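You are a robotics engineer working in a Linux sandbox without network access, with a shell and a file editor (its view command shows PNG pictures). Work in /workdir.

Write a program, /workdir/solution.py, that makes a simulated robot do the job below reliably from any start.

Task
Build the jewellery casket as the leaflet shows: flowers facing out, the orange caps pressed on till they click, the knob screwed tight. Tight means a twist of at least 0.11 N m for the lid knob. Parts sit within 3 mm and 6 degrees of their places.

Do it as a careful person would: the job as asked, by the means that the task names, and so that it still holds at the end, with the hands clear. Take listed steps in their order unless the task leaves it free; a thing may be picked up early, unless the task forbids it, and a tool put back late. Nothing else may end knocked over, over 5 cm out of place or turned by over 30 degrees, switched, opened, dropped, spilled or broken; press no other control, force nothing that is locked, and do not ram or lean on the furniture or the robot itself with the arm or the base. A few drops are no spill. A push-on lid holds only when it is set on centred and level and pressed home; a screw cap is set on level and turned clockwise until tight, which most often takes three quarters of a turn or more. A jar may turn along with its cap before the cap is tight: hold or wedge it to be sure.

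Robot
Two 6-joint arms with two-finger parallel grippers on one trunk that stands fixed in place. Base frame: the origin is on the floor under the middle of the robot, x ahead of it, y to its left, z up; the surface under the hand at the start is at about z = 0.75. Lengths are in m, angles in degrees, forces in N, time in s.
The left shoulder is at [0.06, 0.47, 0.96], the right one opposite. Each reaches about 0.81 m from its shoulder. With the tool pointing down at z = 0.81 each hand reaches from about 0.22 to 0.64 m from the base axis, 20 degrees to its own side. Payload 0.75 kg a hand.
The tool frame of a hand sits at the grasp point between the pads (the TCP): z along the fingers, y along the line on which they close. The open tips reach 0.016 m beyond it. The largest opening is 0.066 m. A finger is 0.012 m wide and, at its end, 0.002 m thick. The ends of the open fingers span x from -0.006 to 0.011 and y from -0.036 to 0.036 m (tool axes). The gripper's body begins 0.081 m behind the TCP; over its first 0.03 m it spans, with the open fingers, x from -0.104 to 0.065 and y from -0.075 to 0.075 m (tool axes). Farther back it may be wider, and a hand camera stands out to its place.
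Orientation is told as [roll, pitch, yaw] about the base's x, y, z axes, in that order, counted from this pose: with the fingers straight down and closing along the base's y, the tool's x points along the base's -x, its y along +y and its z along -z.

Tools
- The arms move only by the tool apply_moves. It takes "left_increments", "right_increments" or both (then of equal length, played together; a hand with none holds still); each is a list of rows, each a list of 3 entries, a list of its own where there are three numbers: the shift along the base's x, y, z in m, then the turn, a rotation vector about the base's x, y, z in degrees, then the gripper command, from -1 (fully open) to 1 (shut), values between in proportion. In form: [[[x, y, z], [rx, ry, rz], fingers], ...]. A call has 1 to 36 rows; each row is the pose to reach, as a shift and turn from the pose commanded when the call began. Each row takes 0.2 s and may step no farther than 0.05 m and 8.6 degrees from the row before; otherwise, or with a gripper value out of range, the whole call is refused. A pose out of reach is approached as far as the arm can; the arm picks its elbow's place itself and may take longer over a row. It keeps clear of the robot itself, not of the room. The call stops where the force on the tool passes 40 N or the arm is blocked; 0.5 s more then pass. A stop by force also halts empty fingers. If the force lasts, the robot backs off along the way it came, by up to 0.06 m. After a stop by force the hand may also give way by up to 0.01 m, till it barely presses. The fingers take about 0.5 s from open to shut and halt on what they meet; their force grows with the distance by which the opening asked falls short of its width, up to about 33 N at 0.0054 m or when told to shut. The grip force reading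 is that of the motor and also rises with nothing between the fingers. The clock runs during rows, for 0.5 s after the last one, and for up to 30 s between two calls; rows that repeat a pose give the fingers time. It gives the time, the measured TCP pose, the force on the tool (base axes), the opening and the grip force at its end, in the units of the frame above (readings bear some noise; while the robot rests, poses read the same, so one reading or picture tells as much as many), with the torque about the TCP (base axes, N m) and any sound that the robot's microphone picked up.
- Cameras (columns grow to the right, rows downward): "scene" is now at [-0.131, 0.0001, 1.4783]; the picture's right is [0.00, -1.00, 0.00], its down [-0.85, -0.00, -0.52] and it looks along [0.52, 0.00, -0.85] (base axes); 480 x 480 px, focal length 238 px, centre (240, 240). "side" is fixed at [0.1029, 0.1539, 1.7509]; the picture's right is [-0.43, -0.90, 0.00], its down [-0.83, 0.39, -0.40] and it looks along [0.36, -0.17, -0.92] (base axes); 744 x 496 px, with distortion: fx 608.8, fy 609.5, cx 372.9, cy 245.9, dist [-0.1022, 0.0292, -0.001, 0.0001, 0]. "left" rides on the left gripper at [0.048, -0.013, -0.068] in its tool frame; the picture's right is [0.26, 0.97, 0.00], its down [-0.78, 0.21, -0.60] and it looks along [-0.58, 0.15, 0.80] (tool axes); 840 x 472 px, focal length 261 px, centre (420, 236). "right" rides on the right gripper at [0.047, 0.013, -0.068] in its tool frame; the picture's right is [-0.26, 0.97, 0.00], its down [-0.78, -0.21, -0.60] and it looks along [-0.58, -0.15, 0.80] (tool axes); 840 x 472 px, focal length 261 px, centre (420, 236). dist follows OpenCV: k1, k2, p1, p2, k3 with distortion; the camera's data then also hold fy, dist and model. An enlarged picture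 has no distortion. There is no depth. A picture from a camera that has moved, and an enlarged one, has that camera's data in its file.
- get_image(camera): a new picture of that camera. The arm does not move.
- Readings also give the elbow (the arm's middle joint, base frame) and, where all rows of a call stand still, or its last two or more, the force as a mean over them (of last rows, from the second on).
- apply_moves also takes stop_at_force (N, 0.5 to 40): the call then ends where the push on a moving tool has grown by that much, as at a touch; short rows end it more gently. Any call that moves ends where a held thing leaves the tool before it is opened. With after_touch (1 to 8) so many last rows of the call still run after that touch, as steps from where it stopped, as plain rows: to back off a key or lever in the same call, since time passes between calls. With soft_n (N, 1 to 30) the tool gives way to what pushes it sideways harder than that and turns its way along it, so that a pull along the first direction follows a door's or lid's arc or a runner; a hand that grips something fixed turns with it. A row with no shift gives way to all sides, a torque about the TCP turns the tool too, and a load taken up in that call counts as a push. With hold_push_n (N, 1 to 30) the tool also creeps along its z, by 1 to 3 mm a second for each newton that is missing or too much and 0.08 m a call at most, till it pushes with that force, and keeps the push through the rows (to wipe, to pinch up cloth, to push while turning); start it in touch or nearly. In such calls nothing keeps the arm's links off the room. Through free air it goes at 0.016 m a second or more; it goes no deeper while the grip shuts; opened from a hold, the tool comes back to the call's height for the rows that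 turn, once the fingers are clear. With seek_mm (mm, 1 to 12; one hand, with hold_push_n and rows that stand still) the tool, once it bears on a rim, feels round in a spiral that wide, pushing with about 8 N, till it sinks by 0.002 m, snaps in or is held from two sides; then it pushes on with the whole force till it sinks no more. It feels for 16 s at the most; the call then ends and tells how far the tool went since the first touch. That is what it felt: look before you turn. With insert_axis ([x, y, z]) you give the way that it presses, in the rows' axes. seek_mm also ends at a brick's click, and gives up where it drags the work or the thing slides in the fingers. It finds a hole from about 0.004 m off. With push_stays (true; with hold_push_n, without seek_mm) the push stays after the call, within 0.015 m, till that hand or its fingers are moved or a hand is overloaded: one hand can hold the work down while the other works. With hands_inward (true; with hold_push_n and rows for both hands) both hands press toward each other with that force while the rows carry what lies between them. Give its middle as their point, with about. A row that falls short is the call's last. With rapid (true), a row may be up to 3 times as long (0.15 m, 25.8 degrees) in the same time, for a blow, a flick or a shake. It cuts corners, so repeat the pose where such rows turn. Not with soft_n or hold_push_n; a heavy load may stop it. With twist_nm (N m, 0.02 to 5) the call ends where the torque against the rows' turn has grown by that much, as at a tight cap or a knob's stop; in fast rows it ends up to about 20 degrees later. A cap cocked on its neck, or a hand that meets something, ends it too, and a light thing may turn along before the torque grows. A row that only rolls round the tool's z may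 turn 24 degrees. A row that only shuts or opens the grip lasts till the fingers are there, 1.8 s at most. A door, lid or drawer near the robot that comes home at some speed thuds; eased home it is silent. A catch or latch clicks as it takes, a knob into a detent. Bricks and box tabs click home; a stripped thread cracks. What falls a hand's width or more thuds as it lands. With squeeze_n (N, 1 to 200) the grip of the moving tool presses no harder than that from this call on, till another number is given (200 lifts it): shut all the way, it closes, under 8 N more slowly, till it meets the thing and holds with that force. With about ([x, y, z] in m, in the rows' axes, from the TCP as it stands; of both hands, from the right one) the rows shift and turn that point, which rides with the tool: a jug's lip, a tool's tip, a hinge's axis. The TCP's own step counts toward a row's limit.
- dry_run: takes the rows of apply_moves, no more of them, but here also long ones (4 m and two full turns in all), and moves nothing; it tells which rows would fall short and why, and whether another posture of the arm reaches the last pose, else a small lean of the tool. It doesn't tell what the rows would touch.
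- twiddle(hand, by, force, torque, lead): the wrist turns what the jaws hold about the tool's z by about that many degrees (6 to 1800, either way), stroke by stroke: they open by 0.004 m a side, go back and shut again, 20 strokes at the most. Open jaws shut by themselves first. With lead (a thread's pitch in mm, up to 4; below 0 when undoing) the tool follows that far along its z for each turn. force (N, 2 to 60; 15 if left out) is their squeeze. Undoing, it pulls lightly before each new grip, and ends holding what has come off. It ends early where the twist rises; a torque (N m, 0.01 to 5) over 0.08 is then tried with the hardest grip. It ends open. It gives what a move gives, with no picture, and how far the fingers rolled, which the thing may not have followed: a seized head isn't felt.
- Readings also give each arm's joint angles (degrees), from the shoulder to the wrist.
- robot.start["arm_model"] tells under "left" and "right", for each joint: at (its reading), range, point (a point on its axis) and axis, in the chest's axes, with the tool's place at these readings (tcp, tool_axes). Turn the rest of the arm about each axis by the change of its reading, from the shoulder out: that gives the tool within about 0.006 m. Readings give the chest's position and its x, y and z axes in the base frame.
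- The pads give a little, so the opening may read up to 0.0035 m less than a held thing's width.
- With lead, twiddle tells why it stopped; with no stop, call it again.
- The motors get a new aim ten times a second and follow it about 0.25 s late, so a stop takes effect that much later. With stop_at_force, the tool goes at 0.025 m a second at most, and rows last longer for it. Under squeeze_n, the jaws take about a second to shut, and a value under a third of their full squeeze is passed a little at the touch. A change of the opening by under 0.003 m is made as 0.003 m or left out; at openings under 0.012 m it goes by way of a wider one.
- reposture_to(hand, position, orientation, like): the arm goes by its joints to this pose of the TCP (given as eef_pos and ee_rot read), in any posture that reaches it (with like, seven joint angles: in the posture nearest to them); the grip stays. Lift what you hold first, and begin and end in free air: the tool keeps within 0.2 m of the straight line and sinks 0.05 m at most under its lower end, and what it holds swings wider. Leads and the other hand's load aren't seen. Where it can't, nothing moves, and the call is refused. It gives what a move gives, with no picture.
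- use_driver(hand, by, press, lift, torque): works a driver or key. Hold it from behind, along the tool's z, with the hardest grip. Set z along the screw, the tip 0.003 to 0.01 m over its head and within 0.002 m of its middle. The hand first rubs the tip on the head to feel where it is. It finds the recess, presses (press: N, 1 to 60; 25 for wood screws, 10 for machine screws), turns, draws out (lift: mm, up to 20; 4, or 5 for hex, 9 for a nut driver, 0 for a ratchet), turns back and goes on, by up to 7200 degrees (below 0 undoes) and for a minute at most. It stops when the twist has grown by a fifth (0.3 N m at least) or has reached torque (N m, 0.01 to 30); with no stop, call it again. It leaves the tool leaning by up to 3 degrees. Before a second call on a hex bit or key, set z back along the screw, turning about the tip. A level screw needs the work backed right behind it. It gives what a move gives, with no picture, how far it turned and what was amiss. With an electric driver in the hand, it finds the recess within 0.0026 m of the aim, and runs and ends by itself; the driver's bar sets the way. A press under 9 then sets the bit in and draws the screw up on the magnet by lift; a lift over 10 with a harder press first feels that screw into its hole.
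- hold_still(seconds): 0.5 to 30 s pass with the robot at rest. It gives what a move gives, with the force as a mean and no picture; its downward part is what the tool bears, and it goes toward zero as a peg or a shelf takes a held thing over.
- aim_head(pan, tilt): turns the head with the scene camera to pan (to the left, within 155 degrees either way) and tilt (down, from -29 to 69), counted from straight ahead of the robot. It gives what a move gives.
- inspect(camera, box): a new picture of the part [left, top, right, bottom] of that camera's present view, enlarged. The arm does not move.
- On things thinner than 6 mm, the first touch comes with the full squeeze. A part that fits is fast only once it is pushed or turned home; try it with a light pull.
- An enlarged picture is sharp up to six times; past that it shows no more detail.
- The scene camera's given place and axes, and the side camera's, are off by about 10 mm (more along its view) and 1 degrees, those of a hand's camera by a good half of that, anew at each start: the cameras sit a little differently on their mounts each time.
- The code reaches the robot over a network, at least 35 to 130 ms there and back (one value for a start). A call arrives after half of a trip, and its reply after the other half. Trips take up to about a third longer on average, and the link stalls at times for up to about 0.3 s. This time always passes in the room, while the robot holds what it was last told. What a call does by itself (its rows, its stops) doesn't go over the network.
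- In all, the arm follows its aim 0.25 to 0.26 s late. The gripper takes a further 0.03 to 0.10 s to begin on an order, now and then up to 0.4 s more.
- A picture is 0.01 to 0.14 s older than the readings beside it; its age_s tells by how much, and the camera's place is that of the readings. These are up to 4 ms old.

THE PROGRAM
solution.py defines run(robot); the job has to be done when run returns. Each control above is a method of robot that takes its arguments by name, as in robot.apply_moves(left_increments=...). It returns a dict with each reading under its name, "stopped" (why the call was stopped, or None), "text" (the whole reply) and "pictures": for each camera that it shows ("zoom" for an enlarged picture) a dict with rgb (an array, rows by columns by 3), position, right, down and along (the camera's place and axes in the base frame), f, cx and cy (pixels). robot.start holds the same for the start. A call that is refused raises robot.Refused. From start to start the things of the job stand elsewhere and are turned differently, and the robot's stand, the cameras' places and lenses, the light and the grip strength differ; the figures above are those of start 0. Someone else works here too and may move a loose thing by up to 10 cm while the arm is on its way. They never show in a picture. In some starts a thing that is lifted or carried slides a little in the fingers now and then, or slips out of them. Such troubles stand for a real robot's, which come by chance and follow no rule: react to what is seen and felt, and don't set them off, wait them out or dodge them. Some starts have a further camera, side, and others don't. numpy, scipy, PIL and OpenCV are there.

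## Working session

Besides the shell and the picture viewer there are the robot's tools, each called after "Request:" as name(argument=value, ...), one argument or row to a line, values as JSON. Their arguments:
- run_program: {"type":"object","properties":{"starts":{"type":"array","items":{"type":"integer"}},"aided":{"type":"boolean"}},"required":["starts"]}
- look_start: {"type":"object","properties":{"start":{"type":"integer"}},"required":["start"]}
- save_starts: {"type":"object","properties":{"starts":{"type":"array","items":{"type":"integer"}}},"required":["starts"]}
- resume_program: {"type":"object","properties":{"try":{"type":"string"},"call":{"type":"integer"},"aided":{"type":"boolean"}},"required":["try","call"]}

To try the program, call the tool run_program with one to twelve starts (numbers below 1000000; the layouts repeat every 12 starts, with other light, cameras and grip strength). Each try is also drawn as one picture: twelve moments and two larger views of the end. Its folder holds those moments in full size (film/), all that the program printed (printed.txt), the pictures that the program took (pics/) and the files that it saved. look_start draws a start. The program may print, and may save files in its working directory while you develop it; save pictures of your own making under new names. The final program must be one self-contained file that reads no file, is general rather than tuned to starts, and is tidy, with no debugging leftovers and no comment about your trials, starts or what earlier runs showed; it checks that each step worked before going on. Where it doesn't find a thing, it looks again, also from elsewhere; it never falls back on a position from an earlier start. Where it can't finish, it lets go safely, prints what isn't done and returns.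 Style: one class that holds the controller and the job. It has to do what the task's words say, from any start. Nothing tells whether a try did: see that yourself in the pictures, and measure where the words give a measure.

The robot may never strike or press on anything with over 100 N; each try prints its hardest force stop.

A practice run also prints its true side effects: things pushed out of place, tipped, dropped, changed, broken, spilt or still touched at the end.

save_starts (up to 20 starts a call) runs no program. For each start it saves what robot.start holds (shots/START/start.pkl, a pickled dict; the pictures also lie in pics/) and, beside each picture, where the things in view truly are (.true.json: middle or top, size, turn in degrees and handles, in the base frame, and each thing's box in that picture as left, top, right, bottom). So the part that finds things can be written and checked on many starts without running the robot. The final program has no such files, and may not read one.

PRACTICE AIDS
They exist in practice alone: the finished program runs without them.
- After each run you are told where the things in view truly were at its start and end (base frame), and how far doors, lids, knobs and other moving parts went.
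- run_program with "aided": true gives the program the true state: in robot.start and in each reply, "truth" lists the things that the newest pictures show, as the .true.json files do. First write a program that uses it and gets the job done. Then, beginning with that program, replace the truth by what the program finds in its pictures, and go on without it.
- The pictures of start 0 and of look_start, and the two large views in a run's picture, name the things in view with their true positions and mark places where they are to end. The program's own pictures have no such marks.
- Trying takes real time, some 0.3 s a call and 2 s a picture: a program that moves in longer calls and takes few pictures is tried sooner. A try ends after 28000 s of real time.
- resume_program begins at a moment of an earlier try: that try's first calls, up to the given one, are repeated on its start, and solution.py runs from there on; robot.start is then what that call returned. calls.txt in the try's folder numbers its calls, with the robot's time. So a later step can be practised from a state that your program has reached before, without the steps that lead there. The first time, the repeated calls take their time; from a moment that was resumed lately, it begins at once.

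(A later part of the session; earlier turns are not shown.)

View /tmp/all.png

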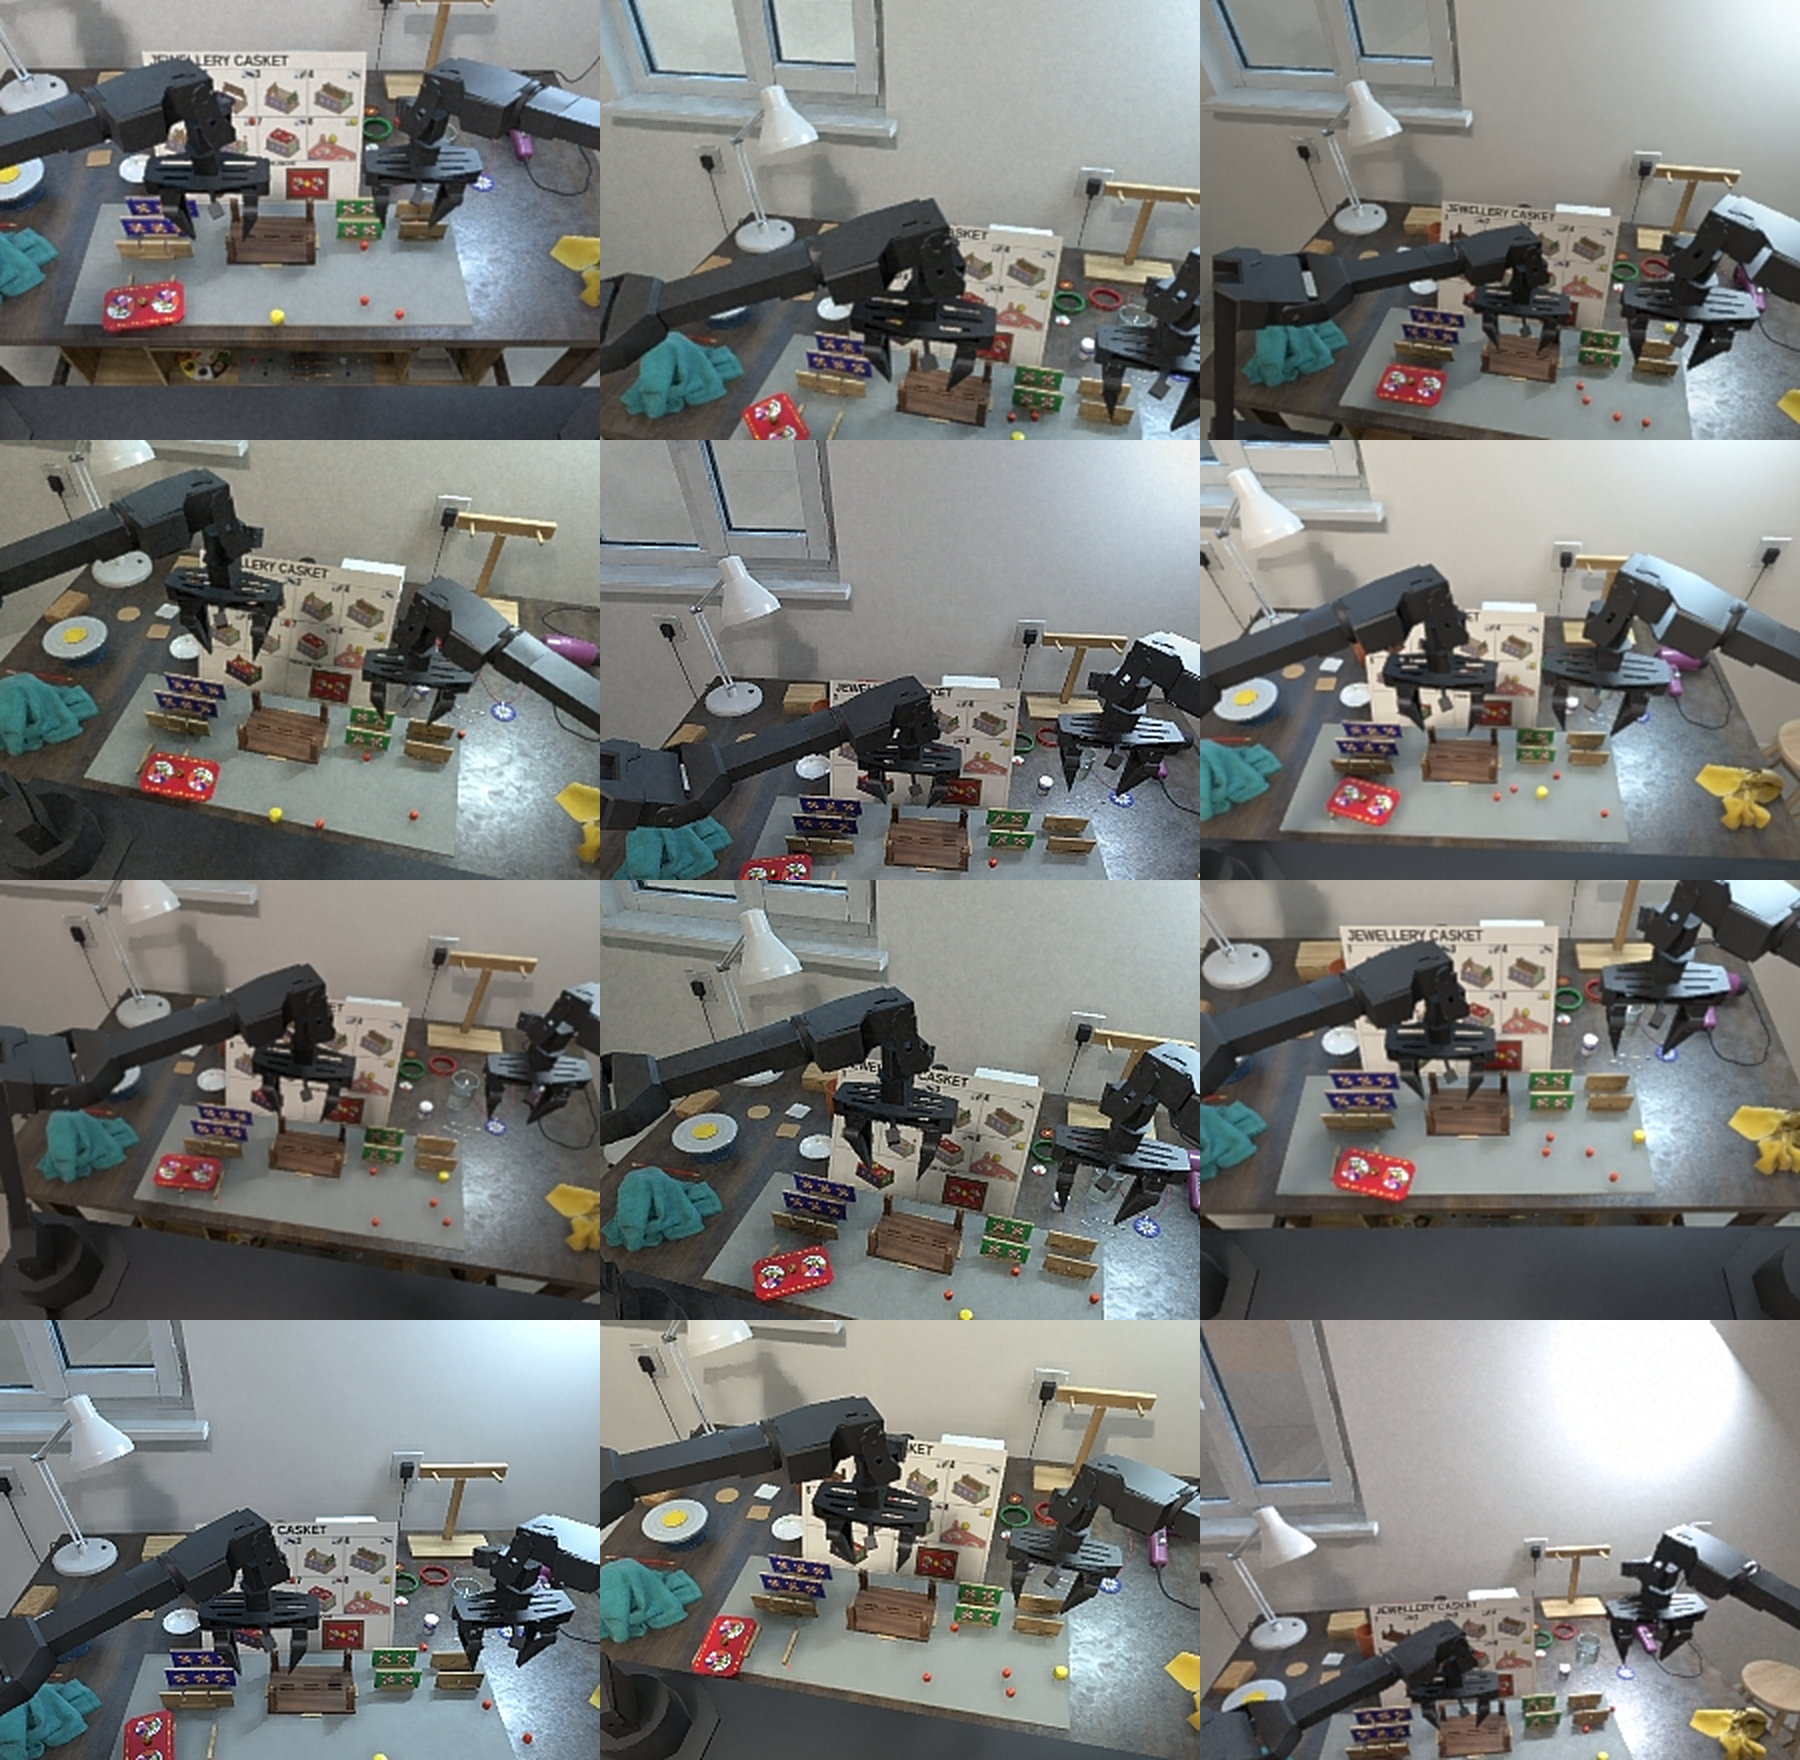

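```bash
cd /workdir; cat > solution.py <<'EOF'
import numpy as np
def rows(d, r=(0,0,0), g=-1, n=None):
    d=np.array(d,float); r=np.array(r,float)
    n=n or int(max(1,np.ceil(np.linalg.norm(d)/0.04),np.ceil(np.linalg.norm(r)/8)))
    return [[list(d*(i+1)/n),list(r*(i+1)/n),g] for i in range(n)]
def run(robot):
    s=robot.start
    L=np.array(s['left_eef_pos']);R=np.array(s['right_eef_pos'])
    r=robot.apply_moves(left_increments=rows(np.array([0.25,0.42,1.0])-L,n=10),right_increments=rows(np.array([0.25,-0.42,1.0])-R,n=10))
    print(r['text']); print(r['pictures'].keys(), r.keys())
    r=robot.aim_head(pan=4,tilt=42)
    print(r['text'])
    r=robot.get_image(camera='scene')
    print(r['text'])
    r=robot.inspect(camera='scene',box=[170,170,320,320])
    print(r['text'])
    for b in ([90,10,390,260],[100,60,250,210],[230,15,380,165],[160,130,360,250],[250,170,400,290],[120,220,270,350],[360,130,500,230],[160,330,300,430]):
        r=robot.inspect(camera='side',box=b)
        print(r['text'])
EOF
```

```text
(no output)
```

Request:
run_program(
  starts=[0],
  aided=true,
)

```text
start 0: the program ran to its end; ended at 5 s after 12 calls; force stops 0; side effects: none; picture: runs/002_start0/film.png
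truly, at the start (base frame, m): long painted panel middle [0.606, 0.275, 0.783], turned -90.0 degrees; long painted panel middle [0.551, 0.275, 0.783], turned -90.0 degrees; short painted panel middle [0.606, -0.125, 0.783], turned -90.0 degrees; short painted panel middle [0.546, -0.125, 0.783], turned -90.0 degrees; long divider middle [0.496, 0.275, 0.779], turned -90.0 degrees; short divider middle [0.606, -0.25, 0.779], turned -90.0 degrees; short divider middle [0.546, -0.25, 0.779], turned -90.0 degrees; painted lid middle [0.369, 0.277, 0.78], turned 99.0 degrees; corner cap middle [0.518, -0.133, 0.767], turned 121.0 degrees; corner cap middle [0.354, -0.186, 0.767], turned -172.0 degrees; corner cap middle [0.384, -0.125, 0.767], turned 76.0 degrees; corner cap middle [0.574, -0.242, 0.767], turned 154.0 degrees; lid knob middle [0.345, 0.035, 0.769], turned -127.0 degrees; grey project board middle [0.491, 0.05, 0.759], turned -90.0 degrees; casket frame middle [0.536, 0.05, 0.792], turned -90.0 degrees; blue paint jar lid middle [0.725, -0.225, 0.785], turned -80.0 degrees
truly, at the end (base frame, m): long painted panel middle [0.606, 0.275, 0.783], turned -90.0 degrees; long painted panel middle [0.551, 0.275, 0.783], turned -90.0 degrees; short painted panel middle [0.606, -0.125, 0.783], turned -90.0 degrees; short painted panel middle [0.546, -0.125, 0.783], turned -90.0 degrees; long divider middle [0.496, 0.275, 0.779], turned -90.0 degrees; short divider middle [0.606, -0.25, 0.779], turned -90.0 degrees; short divider middle [0.546, -0.25, 0.779], turned -90.0 degrees; painted lid middle [0.369, 0.277, 0.78], turned 99.0 degrees; corner cap middle [0.518, -0.133, 0.767], turned 121.0 degrees; corner cap middle [0.354, -0.186, 0.767], turned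 -172.0 degrees; corner cap middle [0.384, -0.125, 0.767], turned 76.0 degrees; corner cap middle [0.574, -0.242, 0.767], turned 154.0 degrees; lid knob middle [0.345, 0.035, 0.769], turned -127.0 degrees; painted t-shirt middle [0.453, 0.589, 0.782], its own corners (two of the hem, then the upper outer ends) [[0.374, 0.585, 0.751], [0.446, 0.593, 0.751], [0.502, 0.491, 0.751], [0.398, 0.666, 0.751]], the middle of its top edge [0.537, 0.567, 0.755], 20% lying open; polishing cloth middle [0.471, -0.605, 0.768], its own corners [[0.403, -0.53, 0.755], [0.385, -0.613, 0.756], [0.553, -0.626, 0.751], [0.512, -0.507, 0.751]], 24% lying open
clock: 2.6
left_eef_pos: [0.2518, 0.4175, 1.0066]
left_ee_rot: [-0.2, 0.3, -0.2]
left_ft_force: [4.3, -0.9, 1.4]
left_moment: [-0.08, -0.1, 0.06]
left_finger_gap: 0.0659
left_grasp_force: 0.1
left_joint angles: [15.0, -29.7, 0.0, 128.1, 0.3, 81.9, 14.8]
left_elbow: [-0.034, 0.495, 1.25]
right_eef_pos: [0.2527, -0.4162, 1.0065]
right_ee_rot: [0.2, 0.1, 0.2]
right_ft_force: [4.0, 1.3, 0.7]
right_moment: [0.04, -0.17, 0.0]
right_finger_gap: 0.0659
right_grasp_force: 0.0
right_joint angles: [15.4, -29.6, 0.0, 128.0, 0.2, 81.7, 15.1]
right_elbow: [-0.0329, -0.4959, 1.2501]
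left joints allow a turn about the tool's z of: [190.0, -160.0]
right joints allow a turn about the tool's z of: [160.0, -190.0]
chest position: [0.0001, 0.0, 0.9599]
chest axes: [[1.0, 0.0, 0.0], [0.0, 1.0, 0.0], [0.0, 0.0, 1.0]]
head pan, tilt: [0.1, 58.6]
dict_keys([]) dict_keys(['stopped', 'text', 'clock', 'left_eef_pos', 'left_ee_rot', 'left_ft_force', 'left_moment', 'left_finger_gap', 'left_grasp_force', 'left_joint angles', 'left_elbow', 'right_eef_pos', 'right_ee_rot', 'right_ft_force', 'right_moment', 'right_finger_gap', 'right_grasp_force', 'right_joint angles', 'right_elbow', "left joints allow a turn about the tool's z of", "right joints allow a turn about the tool's z of", 'chest position', 'chest axes', 'head pan, tilt', 'truth', 'pictures'])
clock: 3.8
left_eef_pos: [0.2508, 0.4191, 1.0062]
left_ee_rot: [-0.2, 0.3, 0.0]
left_ft_force: [5.5, -2.0, 1.1]
left_moment: [-0.06, -0.1, 0.03]
left_finger_gap: 0.0659
left_grasp_force: 0.0
left_joint angles: [14.7, -30.0, 0.0, 128.3, 0.3, 81.9, 14.6]
left_elbow: [-0.035, 0.495, 1.2501]
right_eef_pos: [0.2517, -0.4178, 1.0062]
right_ee_rot: [0.2, 0.2, 0.1]
right_ft_force: [3.8, 1.5, 1.1]
right_moment: [-0.02, -0.18, 0.0]
right_finger_gap: 0.0659
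right_grasp_force: 0.0
right_joint angles: [15.0, -29.8, 0.0, 128.2, 0.2, 81.8, 14.8]
right_elbow: [-0.034, -0.495, 1.2499]
chest position: [0.0001, 0.0, 0.9599]
chest axes: [[1.0, 0.0, 0.0], [0.0, 1.0, 0.0], [0.0, 0.0, 1.0]]
head pan, tilt: [4.0, 42.0]
taken
3.20 times; it has an f, cx and cy of its own
1.94 times; it has an f, cx and cy of its own
3.23 times; it has an f, cx and cy of its own
3.25 times; it has an f, cx and cy of its own
3.66 times; it has an f, cx and cy of its own
4.15 times; it has an f, cx and cy of its own
3.77 times; it has an f, cx and cy of its own
4.97 times; it has an f, cx and cy of its own
4.82 times; it has an f, cx and cy of its own
```

```bash
cd /workdir; ls -R runs/002_start0; cat runs/002_start0/calls.txt; python3 -c "
from PIL import Image
import glob
fs=sorted(glob.glob('runs/002_start0/pics/*zoom*.png'))
for f in fs: print(f, Image.open(f).size)
"
```

```text
runs/002_start0:
calls.txt
film
film.png
pics
printed.txt
solution.py

runs/002_start0/film:
00_0s.png
01_0s.png
02_0s.png
03_4s.png
04_4s.png
05_4s.png
06_4s.png
07_4s.png
08_4s.png
09_5s.png
10_5s.png
11_5s.png

runs/002_start0/pics:
000_left.json
000_left.png
000_right.json
000_right.png
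000_scene.json
000_scene.png
000_side.json
000_side.png
003_scene.json
003_scene.png
004_zoom.json
004_zoom.png
005_zoom.json
005_zoom.png
006_zoom.json
006_zoom.png
007_zoom.json
007_zoom.png
008_zoom.json
008_zoom.png
009_zoom.json
009_zoom.png
010_zoom.json
010_zoom.png
011_zoom.json
011_zoom.png
012_zoom.json
012_zoom.png
1 2.6 s apply_moves
2 3.8 s aim_head
3 3.9 s get_image
4 3.9 s inspect
5 4.0 s inspect
6 4.1 s inspect
7 4.1 s inspect
8 4.2 s inspect
9 4.3 s inspect
10 4.3 s inspect
11 4.4 s inspect
12 4.5 s inspect
runs/002_start0/pics/004_zoom.png (480, 480)
runs/002_start0/pics/005_zoom.png (744, 500)
runs/002_start0/pics/006_zoom.png (744, 500)
runs/002_start0/pics/007_zoom.png (744, 500)
runs/002_start0/pics/008_zoom.png (744, 500)
runs/002_start0/pics/009_zoom.png (744, 500)
runs/002_start0/pics/010_zoom.png (744, 500)
runs/002_start0/pics/011_zoom.png (744, 500)
runs/002_start0/pics/012_zoom.png (744, 500)
```

View /workdir/runs/002_start0/film.png

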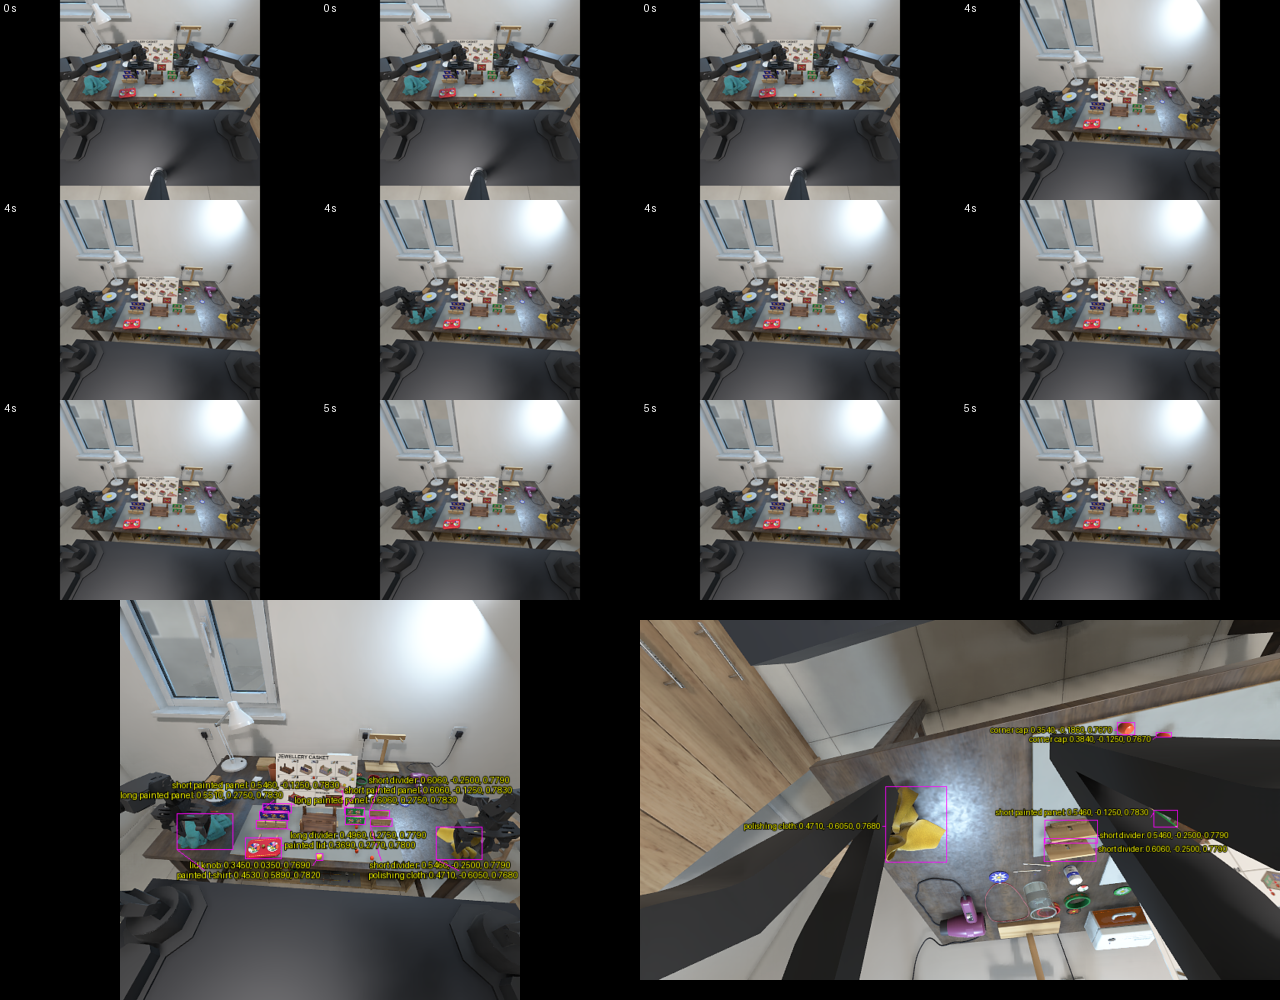

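```bash
cd /workdir/runs/002_start0/pics; python3 -c "
from PIL import Image
W=Image.new('RGB',(1488,1000))
for i,n in enumerate([6,7,8,5]): W.paste(Image.open(f'{n:03d}_zoom.png'),((i%2)*744,(i//2)*500))
W.save('/tmp/a.png')
W=Image.new('RGB',(1488,1000))
for i,n in enumerate([9,10,11,12]): W.paste(Image.open(f'{n:03d}_zoom.png'),((i%2)*744,(i//2)*500))
W.save('/tmp/b.png')
"
```

```text
(no output)
```

View /tmp/a.png

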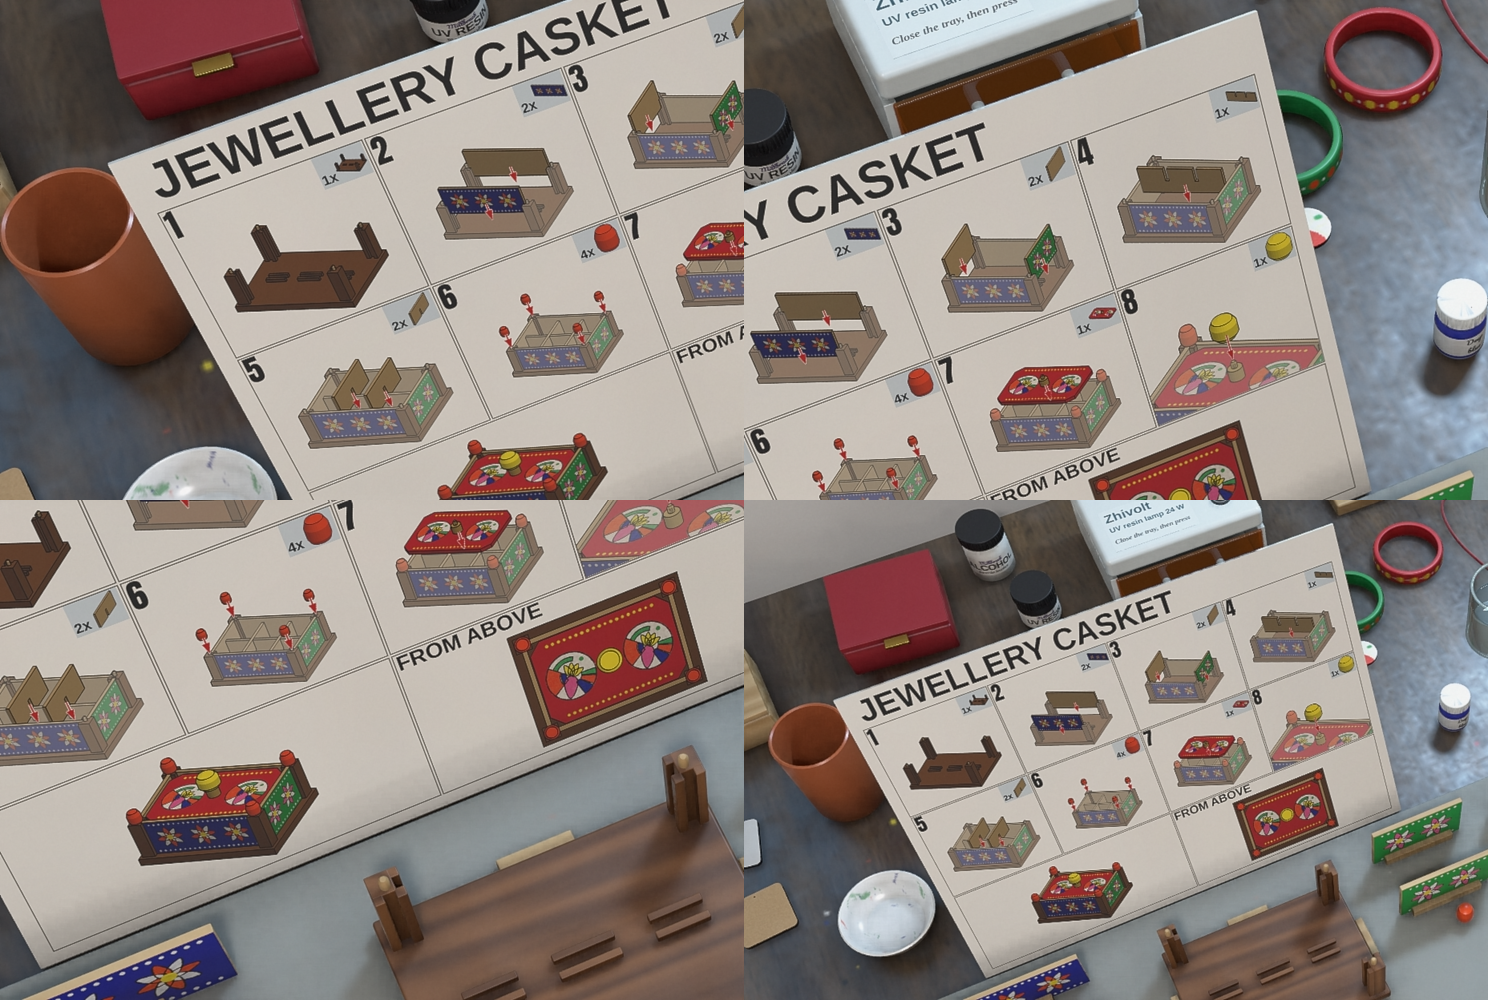

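View /tmp/b.png

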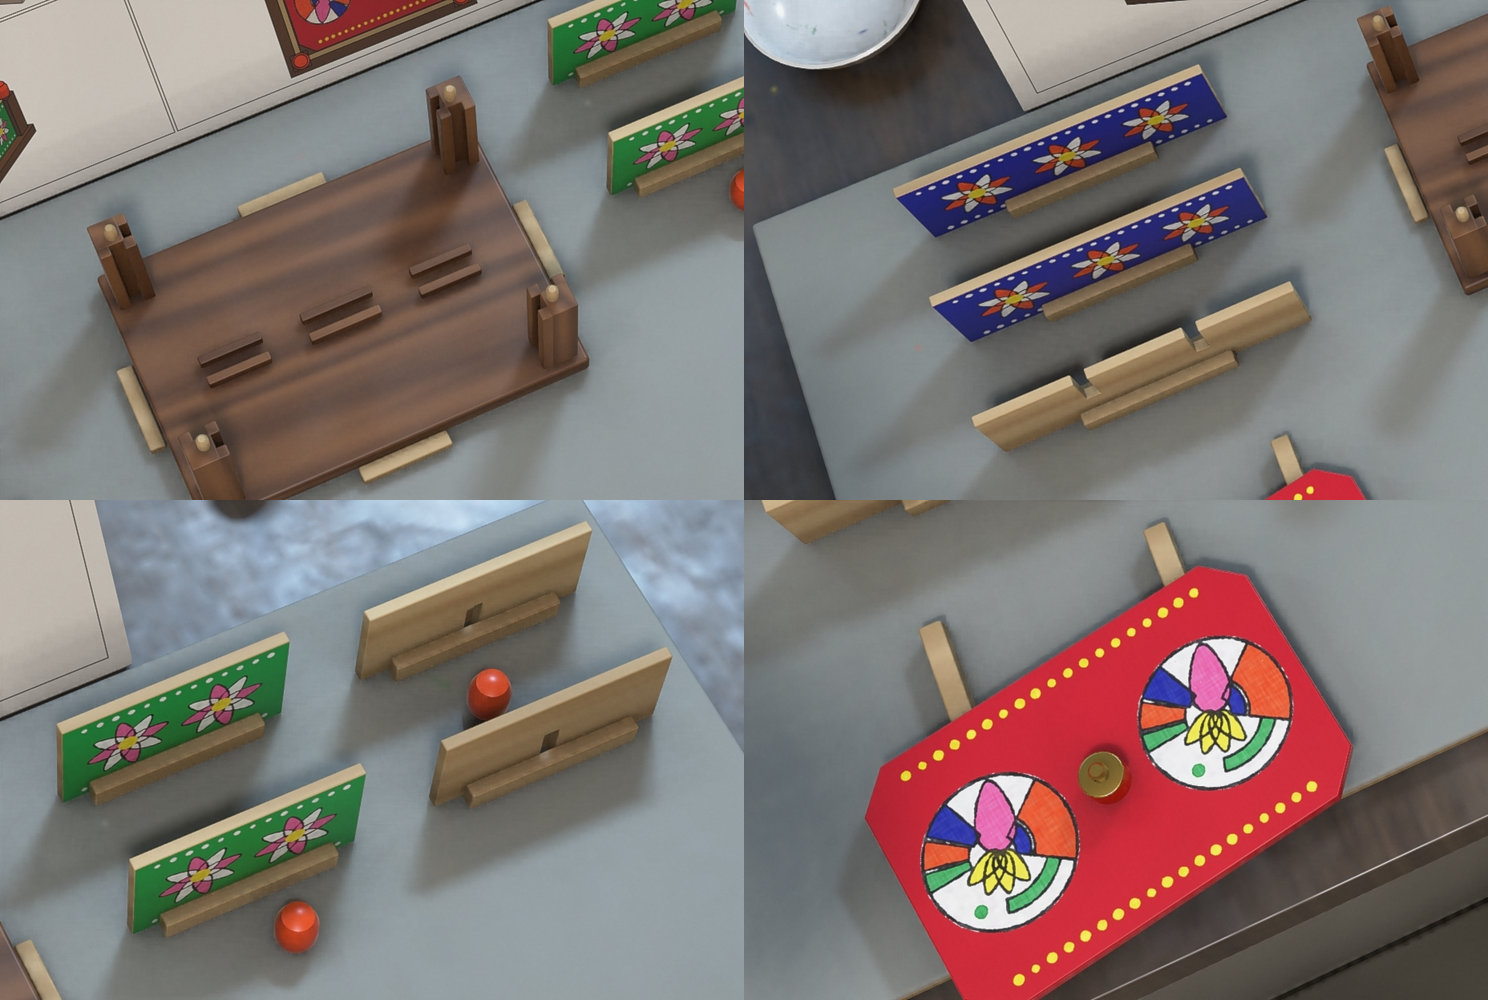

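```bash
mkdir -p /workdir/dev; cd /workdir
cat > dev/lib0.py <<'EOF'
import numpy as np, pickle, time
from scipy.spatial.transform import Rotation as Rot
R0=np.diag([-1.,1,-1])
def rpy(a): return Rot.from_euler('xyz',a,degrees=True).as_matrix()@R0
def rv(v): return Rot.from_rotvec(v,degrees=True).as_matrix()
class D:
    def __init__(s,robot):
        s.robot=robot; s.r=robot.start; s.g={'left':-1,'right':-1}; s.log=[]; s.pics=[]; s.f=open('log.txt','w')
    def p(s,*a): print(*a,file=s.f,flush=True)
    def call(s,name,**k):
        t=time.time()
        r=getattr(s.robot,name)(**k)
        if 'left_eef_pos' in r: s.r=r
        s.log.append((name,k,{a:b for a,b in r.items() if a!='pictures'},time.time()-t))
        return r
    def pose(s,h): return np.array(s.r[h+'_eef_pos']),rpy(s.r[h+'_ee_rot'])
    def rel(s,h,d,r=(0,0,0),g=None,n=None,hold=0,**k):
        if g is not None: s.g[h]=g
        d=np.array(d,float); r=np.array(r,float)
        n=n or int(max(1,np.ceil(np.linalg.norm(d)/0.03),np.ceil(np.linalg.norm(r)/7)))
        rows=[[(d*min(i+1,n)/n).tolist(),(r*min(i+1,n)/n).tolist(),s.g[h]] for i in range(n+hold)]
        return s.call('apply_moves',**{h+'_increments':rows},**k)
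    def go(s,h,p,R,it=2,**k):
        for i in range(it):
            p0,Rc=s.pose(h)
            r=s.rel(h,np.array(p)-p0,Rot.from_matrix(R@Rc.T).as_rotvec(degrees=True),hold=2,**k)
        return r
    def shot(s,cam,tag,box=None):
        r=s.call('get_image',camera=cam) if box is None else s.call('inspect',camera=cam,box=box)
        pic=list(r['pictures'].values())[0]
        s.pics.append(dict(pic,tag=tag,cam=cam,box=box,state={a:b for a,b in s.r.items() if a not in('pictures','text')},truth=r.get('truth')))
        return pic
    def save(s):
        pickle.dump({'log':s.log,'pics':s.pics},open('data.pkl','wb'))
EOF
cat > solution.py <<'EOF'
import sys, os
sys.path.insert(0,'/workdir/dev')
from lib0 import *
def run(robot):
    print(os.getcwd())
    d=D(robot)
    F=np.array([0.436,0.1,0.758])
    d.go('right',[0.25,-0.35,1.0],rpy([0,0,0]),it=1)
    d.go('left',F+[0.0,0.02,0.16],rpy([0,0,0]))
    d.shot('left','a')
    d.go('left',F+[-0.0,0.0,0.11],rpy([0,0,0]))
    d.shot('left','b')
    d.go('left',F+[-0.0,0.0,0.11],rpy([0,0,90]))
    d.shot('left','c')
    d.go('left',F+[-0.0,0.0,0.11],rpy([0,0,0]),g=1)
    d.shot('left','d')
    d.shot('left','dz',[280,120,560,277])
    d.shot('side','e',[250,130,500,330])
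    for l in d.log: d.p(l[0],round(l[3],2),l[2].get('clock'),l[2].get('left_eef_pos'),l[2].get('left_ee_rot'),l[2]['stopped'])
    d.save()
EOF
```

```text
(no output)
```

Request:
run_program(
  starts=[5],
)

```text
start 5: the program ran to its end; ended at 19 s after 15 calls; force stops 0; side effects: none; picture: runs/003_start5/film.png
truly, at the start (base frame, m): long painted panel middle [0.506, 0.325, 0.783], turned -90.0 degrees; long painted panel middle [0.451, 0.325, 0.783], turned -90.0 degrees; short painted panel middle [0.506, -0.075, 0.783], turned -90.0 degrees; short painted panel middle [0.446, -0.075, 0.783], turned -90.0 degrees; long divider middle [0.396, 0.325, 0.779], turned -90.0 degrees; short divider middle [0.506, -0.2, 0.779], turned -90.0 degrees; short divider middle [0.446, -0.2, 0.779], turned -90.0 degrees; painted lid middle [0.308, 0.304, 0.78], turned -105.0 degrees; corner cap middle [0.301, -0.224, 0.767], turned 123.0 degrees; corner cap middle [0.398, -0.124, 0.767], turned 71.0 degrees; corner cap middle [0.334, 0.013, 0.767], turned -95.0 degrees; corner cap middle [0.357, -0.025, 0.767], turned 34.0 degrees; lid knob middle [0.348, -0.088, 0.769], turned -174.0 degrees; grey project board middle [0.391, 0.1, 0.759], turned -90.0 degrees; casket frame middle [0.436, 0.1, 0.792], turned -90.0 degrees; casket leaflet middle [0.64, 0.13, 0.874], turned -90.0 degrees
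truly, at the end (base frame, m): long painted panel middle [0.506, 0.325, 0.783], turned -90.0 degrees; long painted panel middle [0.451, 0.325, 0.783], turned -90.0 degrees; short painted panel middle [0.506, -0.075, 0.783], turned -90.0 degrees; short painted panel middle [0.446, -0.075, 0.783], turned -90.0 degrees; long divider middle [0.396, 0.325, 0.779], turned -90.0 degrees; short divider middle [0.506, -0.2, 0.779], turned -90.0 degrees; short divider middle [0.446, -0.2, 0.779], turned -90.0 degrees; painted lid middle [0.308, 0.304, 0.78], turned -105.0 degrees; corner cap middle [0.301, -0.224, 0.767], turned 123.0 degrees; corner cap middle [0.398, -0.124, 0.767], turned 71.0 degrees; corner cap middle [0.334, 0.013, 0.767], turned -95.0 degrees; corner cap middle [0.357, -0.025, 0.767], turned 34.0 degrees; lid knob middle [0.348, -0.088, 0.769], turned -174.0 degrees; casket frame middle [0.436, 0.1, 0.792], turned -90.0 degrees; grey project board middle [0.391, 0.1, 0.759], turned -90.0 degrees; casket leaflet middle [0.64, 0.13, 0.874], turned -90.0 degrees
/workdir/runs/003_start5
```

```bash
cd /workdir; ls runs/*/; cat runs/*5/log.txt
```

```text
runs/002_start0/:
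calls.txt
film
film.png
pics
printed.txt
solution.py

runs/003_start5/:
calls.txt
data.pkl
film
film.png
log.txt
pics
printed.txt
solution.py
apply_moves 2.98 2.8 [0.2777, 0.0844, 1.0568] [0.7, 0.4, 0.0] None
apply_moves 2.96 5.4 [0.4328, 0.1224, 0.9188] [-0.2, 0.3, 0.0] None
apply_moves 1.82 6.5 [0.4374, 0.1199, 0.9181] [-0.3, -0.3, -0.1] None
get_image 1.46 None None None None
apply_moves 1.47 8.0 [0.4352, 0.1015, 0.869] [0.0, 0.0, 0.1] None
apply_moves 1.41 9.1 [0.4362, 0.1008, 0.8671] [0.0, 0.1, 0.1] None
get_image 1.36 None None None None
apply_moves 4.24 12.7 [0.4363, 0.099, 0.8684] [0.1, -1.5, 89.6] None
apply_moves 1.45 13.9 [0.4344, 0.0989, 0.8588] [0.4, -0.6, 89.9] None
get_image 1.29 None None None None
apply_moves 3.8 17.5 [0.4364, 0.1, 0.8715] [0.0, 2.2, 0.6] None
apply_moves 1.13 18.7 [0.4367, 0.1016, 0.8615] [0.6, 0.8, -0.2] None
get_image 1.74 None None None None
inspect 0.93 None None None None
inspect 1.36 None None None None
```

```bash
cd /workdir; cat > dev/sheet.py <<'EOF'
import sys,pickle
from PIL import Image, ImageDraw
def sheet(ims,out,cols=2,labels=None,scale=1):
    ims=[Image.fromarray(i) if not isinstance(i,Image.Image) else i for i in ims]
    if scale!=1: ims=[i.resize((int(i.width*scale),int(i.height*scale)),Image.LANCZOS) for i in ims]
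    w=max(i.width for i in ims);h=max(i.height for i in ims)
    W=Image.new('RGB',(w*cols,h*((len(ims)+cols-1)//cols)))
    dr=ImageDraw.Draw(W)
    for k,i in enumerate(ims):
        W.paste(i,((k%cols)*w,(k//cols)*h))
        if labels: dr.text(((k%cols)*w+4,(k//cols)*h+4),str(labels[k]),fill=(255,255,0))
    W.save(out)
if __name__=='__main__':
    d=pickle.load(open(sys.argv[1]+'/data.pkl','rb'))
    tags=sys.argv[2].split(',') if len(sys.argv)>2 and sys.argv[2]!='all' else None
    ps=[p for p in d['pics'] if tags is None or p['tag'] in tags]
    sheet([p['rgb'] for p in ps],'/tmp/s.png',cols=int(sys.argv[3]) if len(sys.argv)>3 else 2,labels=[p['tag'] for p in ps],scale=float(sys.argv[4]) if len(sys.argv)>4 else 1)
EOF
python3 dev/sheet.py runs/003_start5; cat runs/003_start5/pics/*zoom.json
```

```text
{"position": [0.3894, 0.0898, 0.9294], "right": [-0.2531, 0.9674, 0.0112], "down": [0.7843, 0.1984, 0.5878], "along": [0.5664, 0.1576, -0.809], "f": 782.6, "cx": 420.0, "cy": 348.5, "age_s": 0.034}{"position": [0.3398, -0.0896, 2.1042], "right": [0.9986, -0.0535, 0.0], "down": [-0.053, -0.9895, -0.1345], "along": [0.0072, 0.1343, -0.9909], "f": 1513.7, "cx": 366.6, "cy": 289.8, "age_s": 0.031}
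```

View /tmp/s.png

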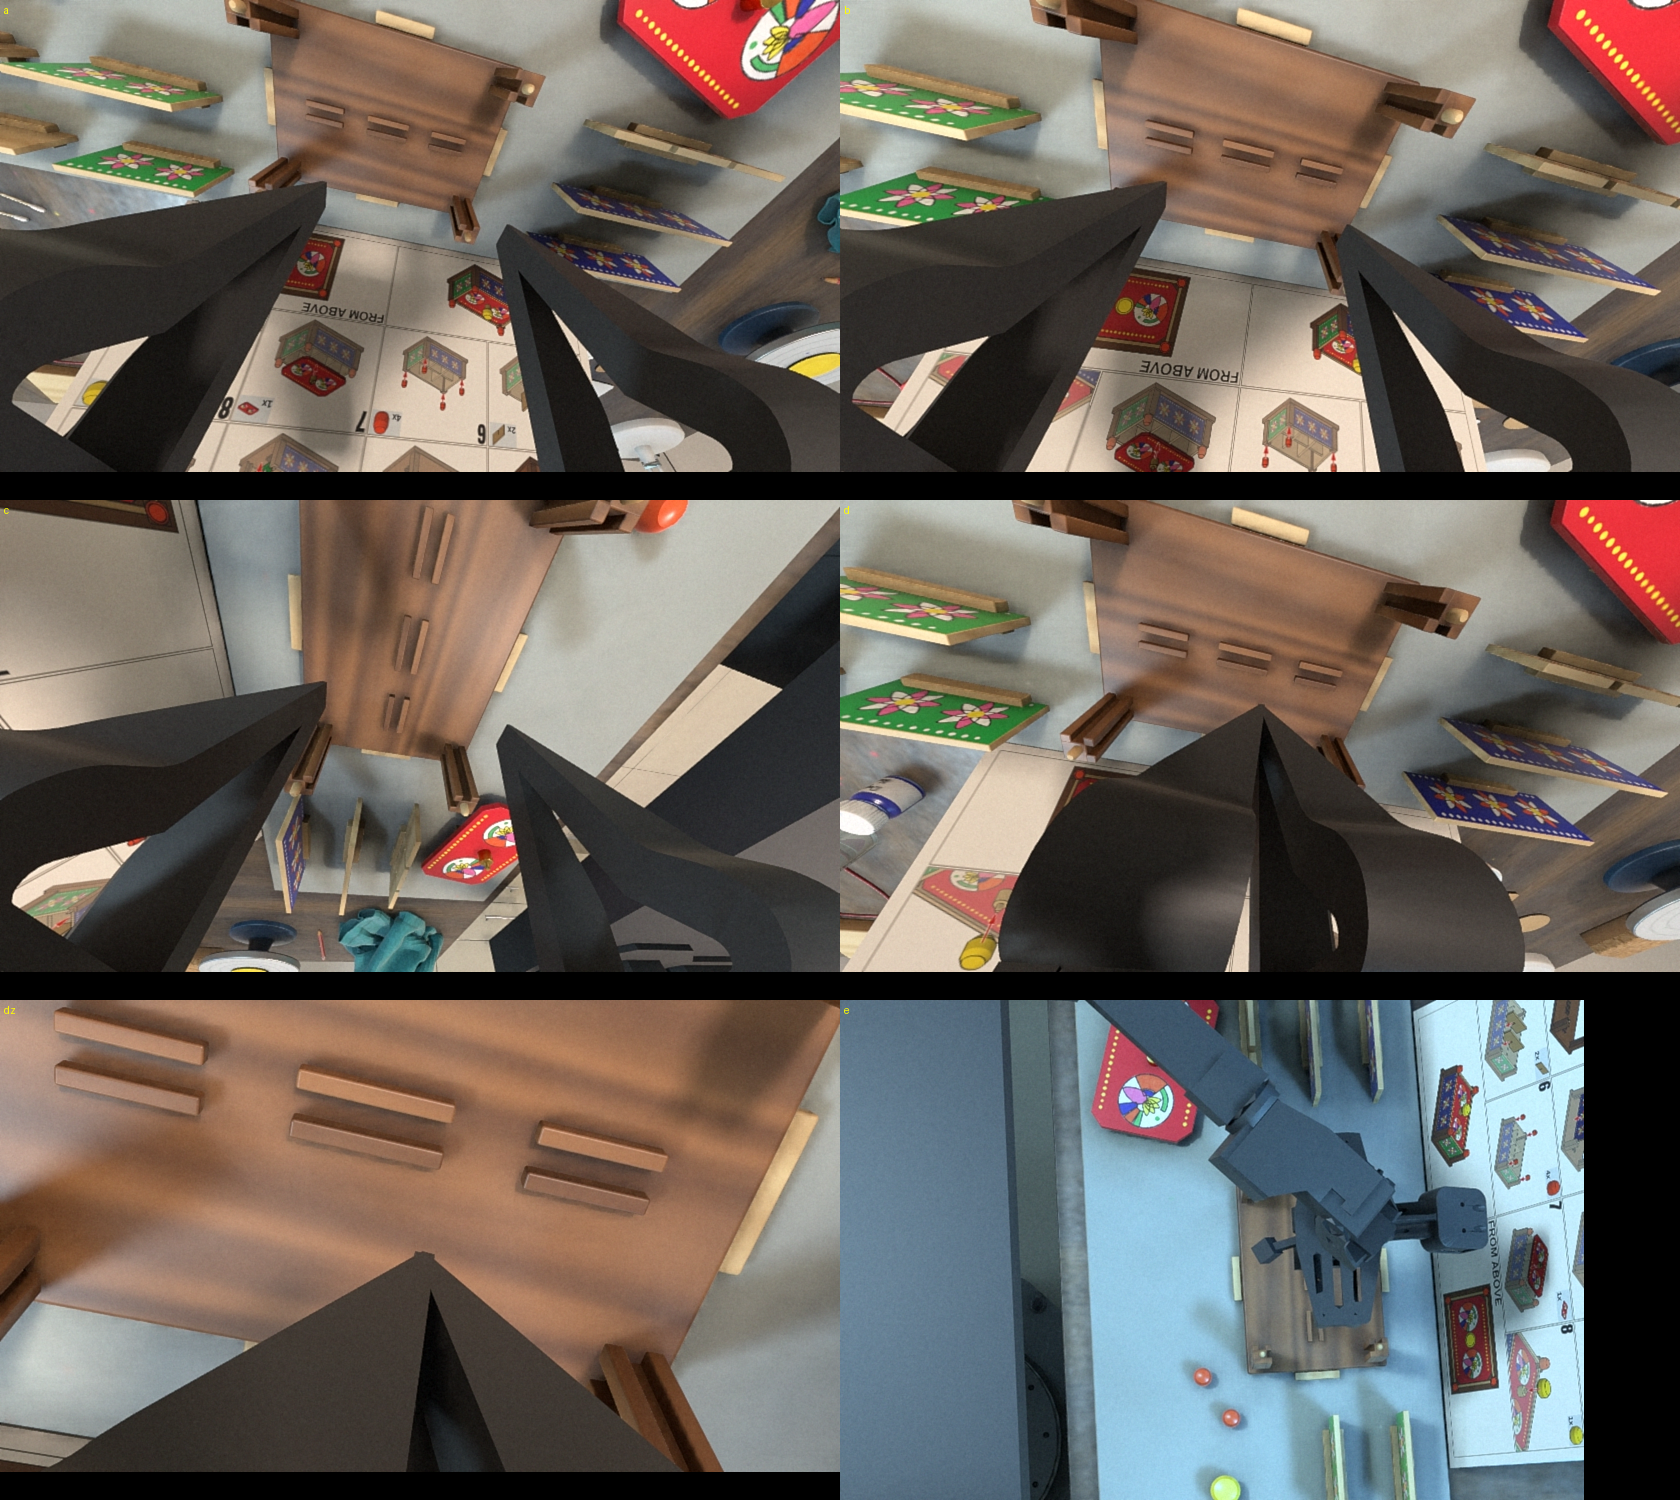

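```bash
cd /workdir; cat >> dev/lib0.py <<'EOF'
def proj(pic,P):
    q=np.atleast_2d(P)-pic['position']
    z=q@pic['along']
    return np.stack([pic['cx']+pic['f']*(q@pic['right'])/z,pic['cy']+pic['f']*(q@pic['down'])/z],-1)
def zoom_at(d,cam,pic,P,k,tag):
    u,v=proj(pic,P)[0]; H,W=pic['rgb'].shape[:2]
    w,h=W/k,H/k
    l=int(np.clip(u-w/2,0,W-w)); t=int(np.clip(v-h/2,0,H-h))
    return d.shot(cam,tag,[l,t,int(l+w),int(t+h)])
EOF
cat > solution.py <<'EOF'
import sys, os
sys.path.insert(0,'/workdir/dev')
from lib0 import *
def run(robot):
    d=D(robot)
    F=np.array([0.436,0.1,0.758])
    d.go('right',[0.25,-0.35,1.0],rpy([0,0,0]),it=1)
    def show(t):
        r=d.r; d.p(t,r['clock'],(np.array(r['left_eef_pos'])*1000).round(1),r['left_ee_rot'],r['left_joint angles'],r['left_ft_force'],r['stopped'])
    d.go('left',F+[0.0,0.0,0.13],rpy([0,0,0]),it=1); show('go')
    for i in range(3): d.call('hold_still',seconds=1.0); show('hold')
    for i in range(2): d.rel('left',[0,0,0]); show('zero')
    for ax in range(3):
        for sgn,n in ((1,4),(-1,6),(1,2)):
            for i in range(n):
                v=np.zeros(3); v[ax]=sgn*0.001
                d.rel('left',v); show('%s%s'%('+-'[sgn<0],'xyz'[ax]))
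    for i in range(2): d.call('hold_still',seconds=1.0); show('hold')
    for k,(off,rot) in enumerate([([0.0,0.06,0.10],[0,0,0]),([0.07,0.06,0.10],[0,0,0]),([0.0,-0.06,0.10],[0,0,0]),([0.03,0.09,0.10],[0,0,90]),([-0.04,0.09,0.10],[0,0,90])]):
        d.go('left',F+off,rpy(rot),it=1); show('view')
        pic=d.shot('left','v%d'%k)
        for sx in (-1,1):
            for sy in (-1,1):
                P=F+[0.05*sx,0.075*sy,0.055]
                u,v=proj(pic,P)[0]
                if 30<u<810 and 10<v<200: zoom_at(d,'left',pic,P,4,'v%d_%d_%d'%(k,sx,sy))
    d.save()
EOF
```

```text
(no output)
```

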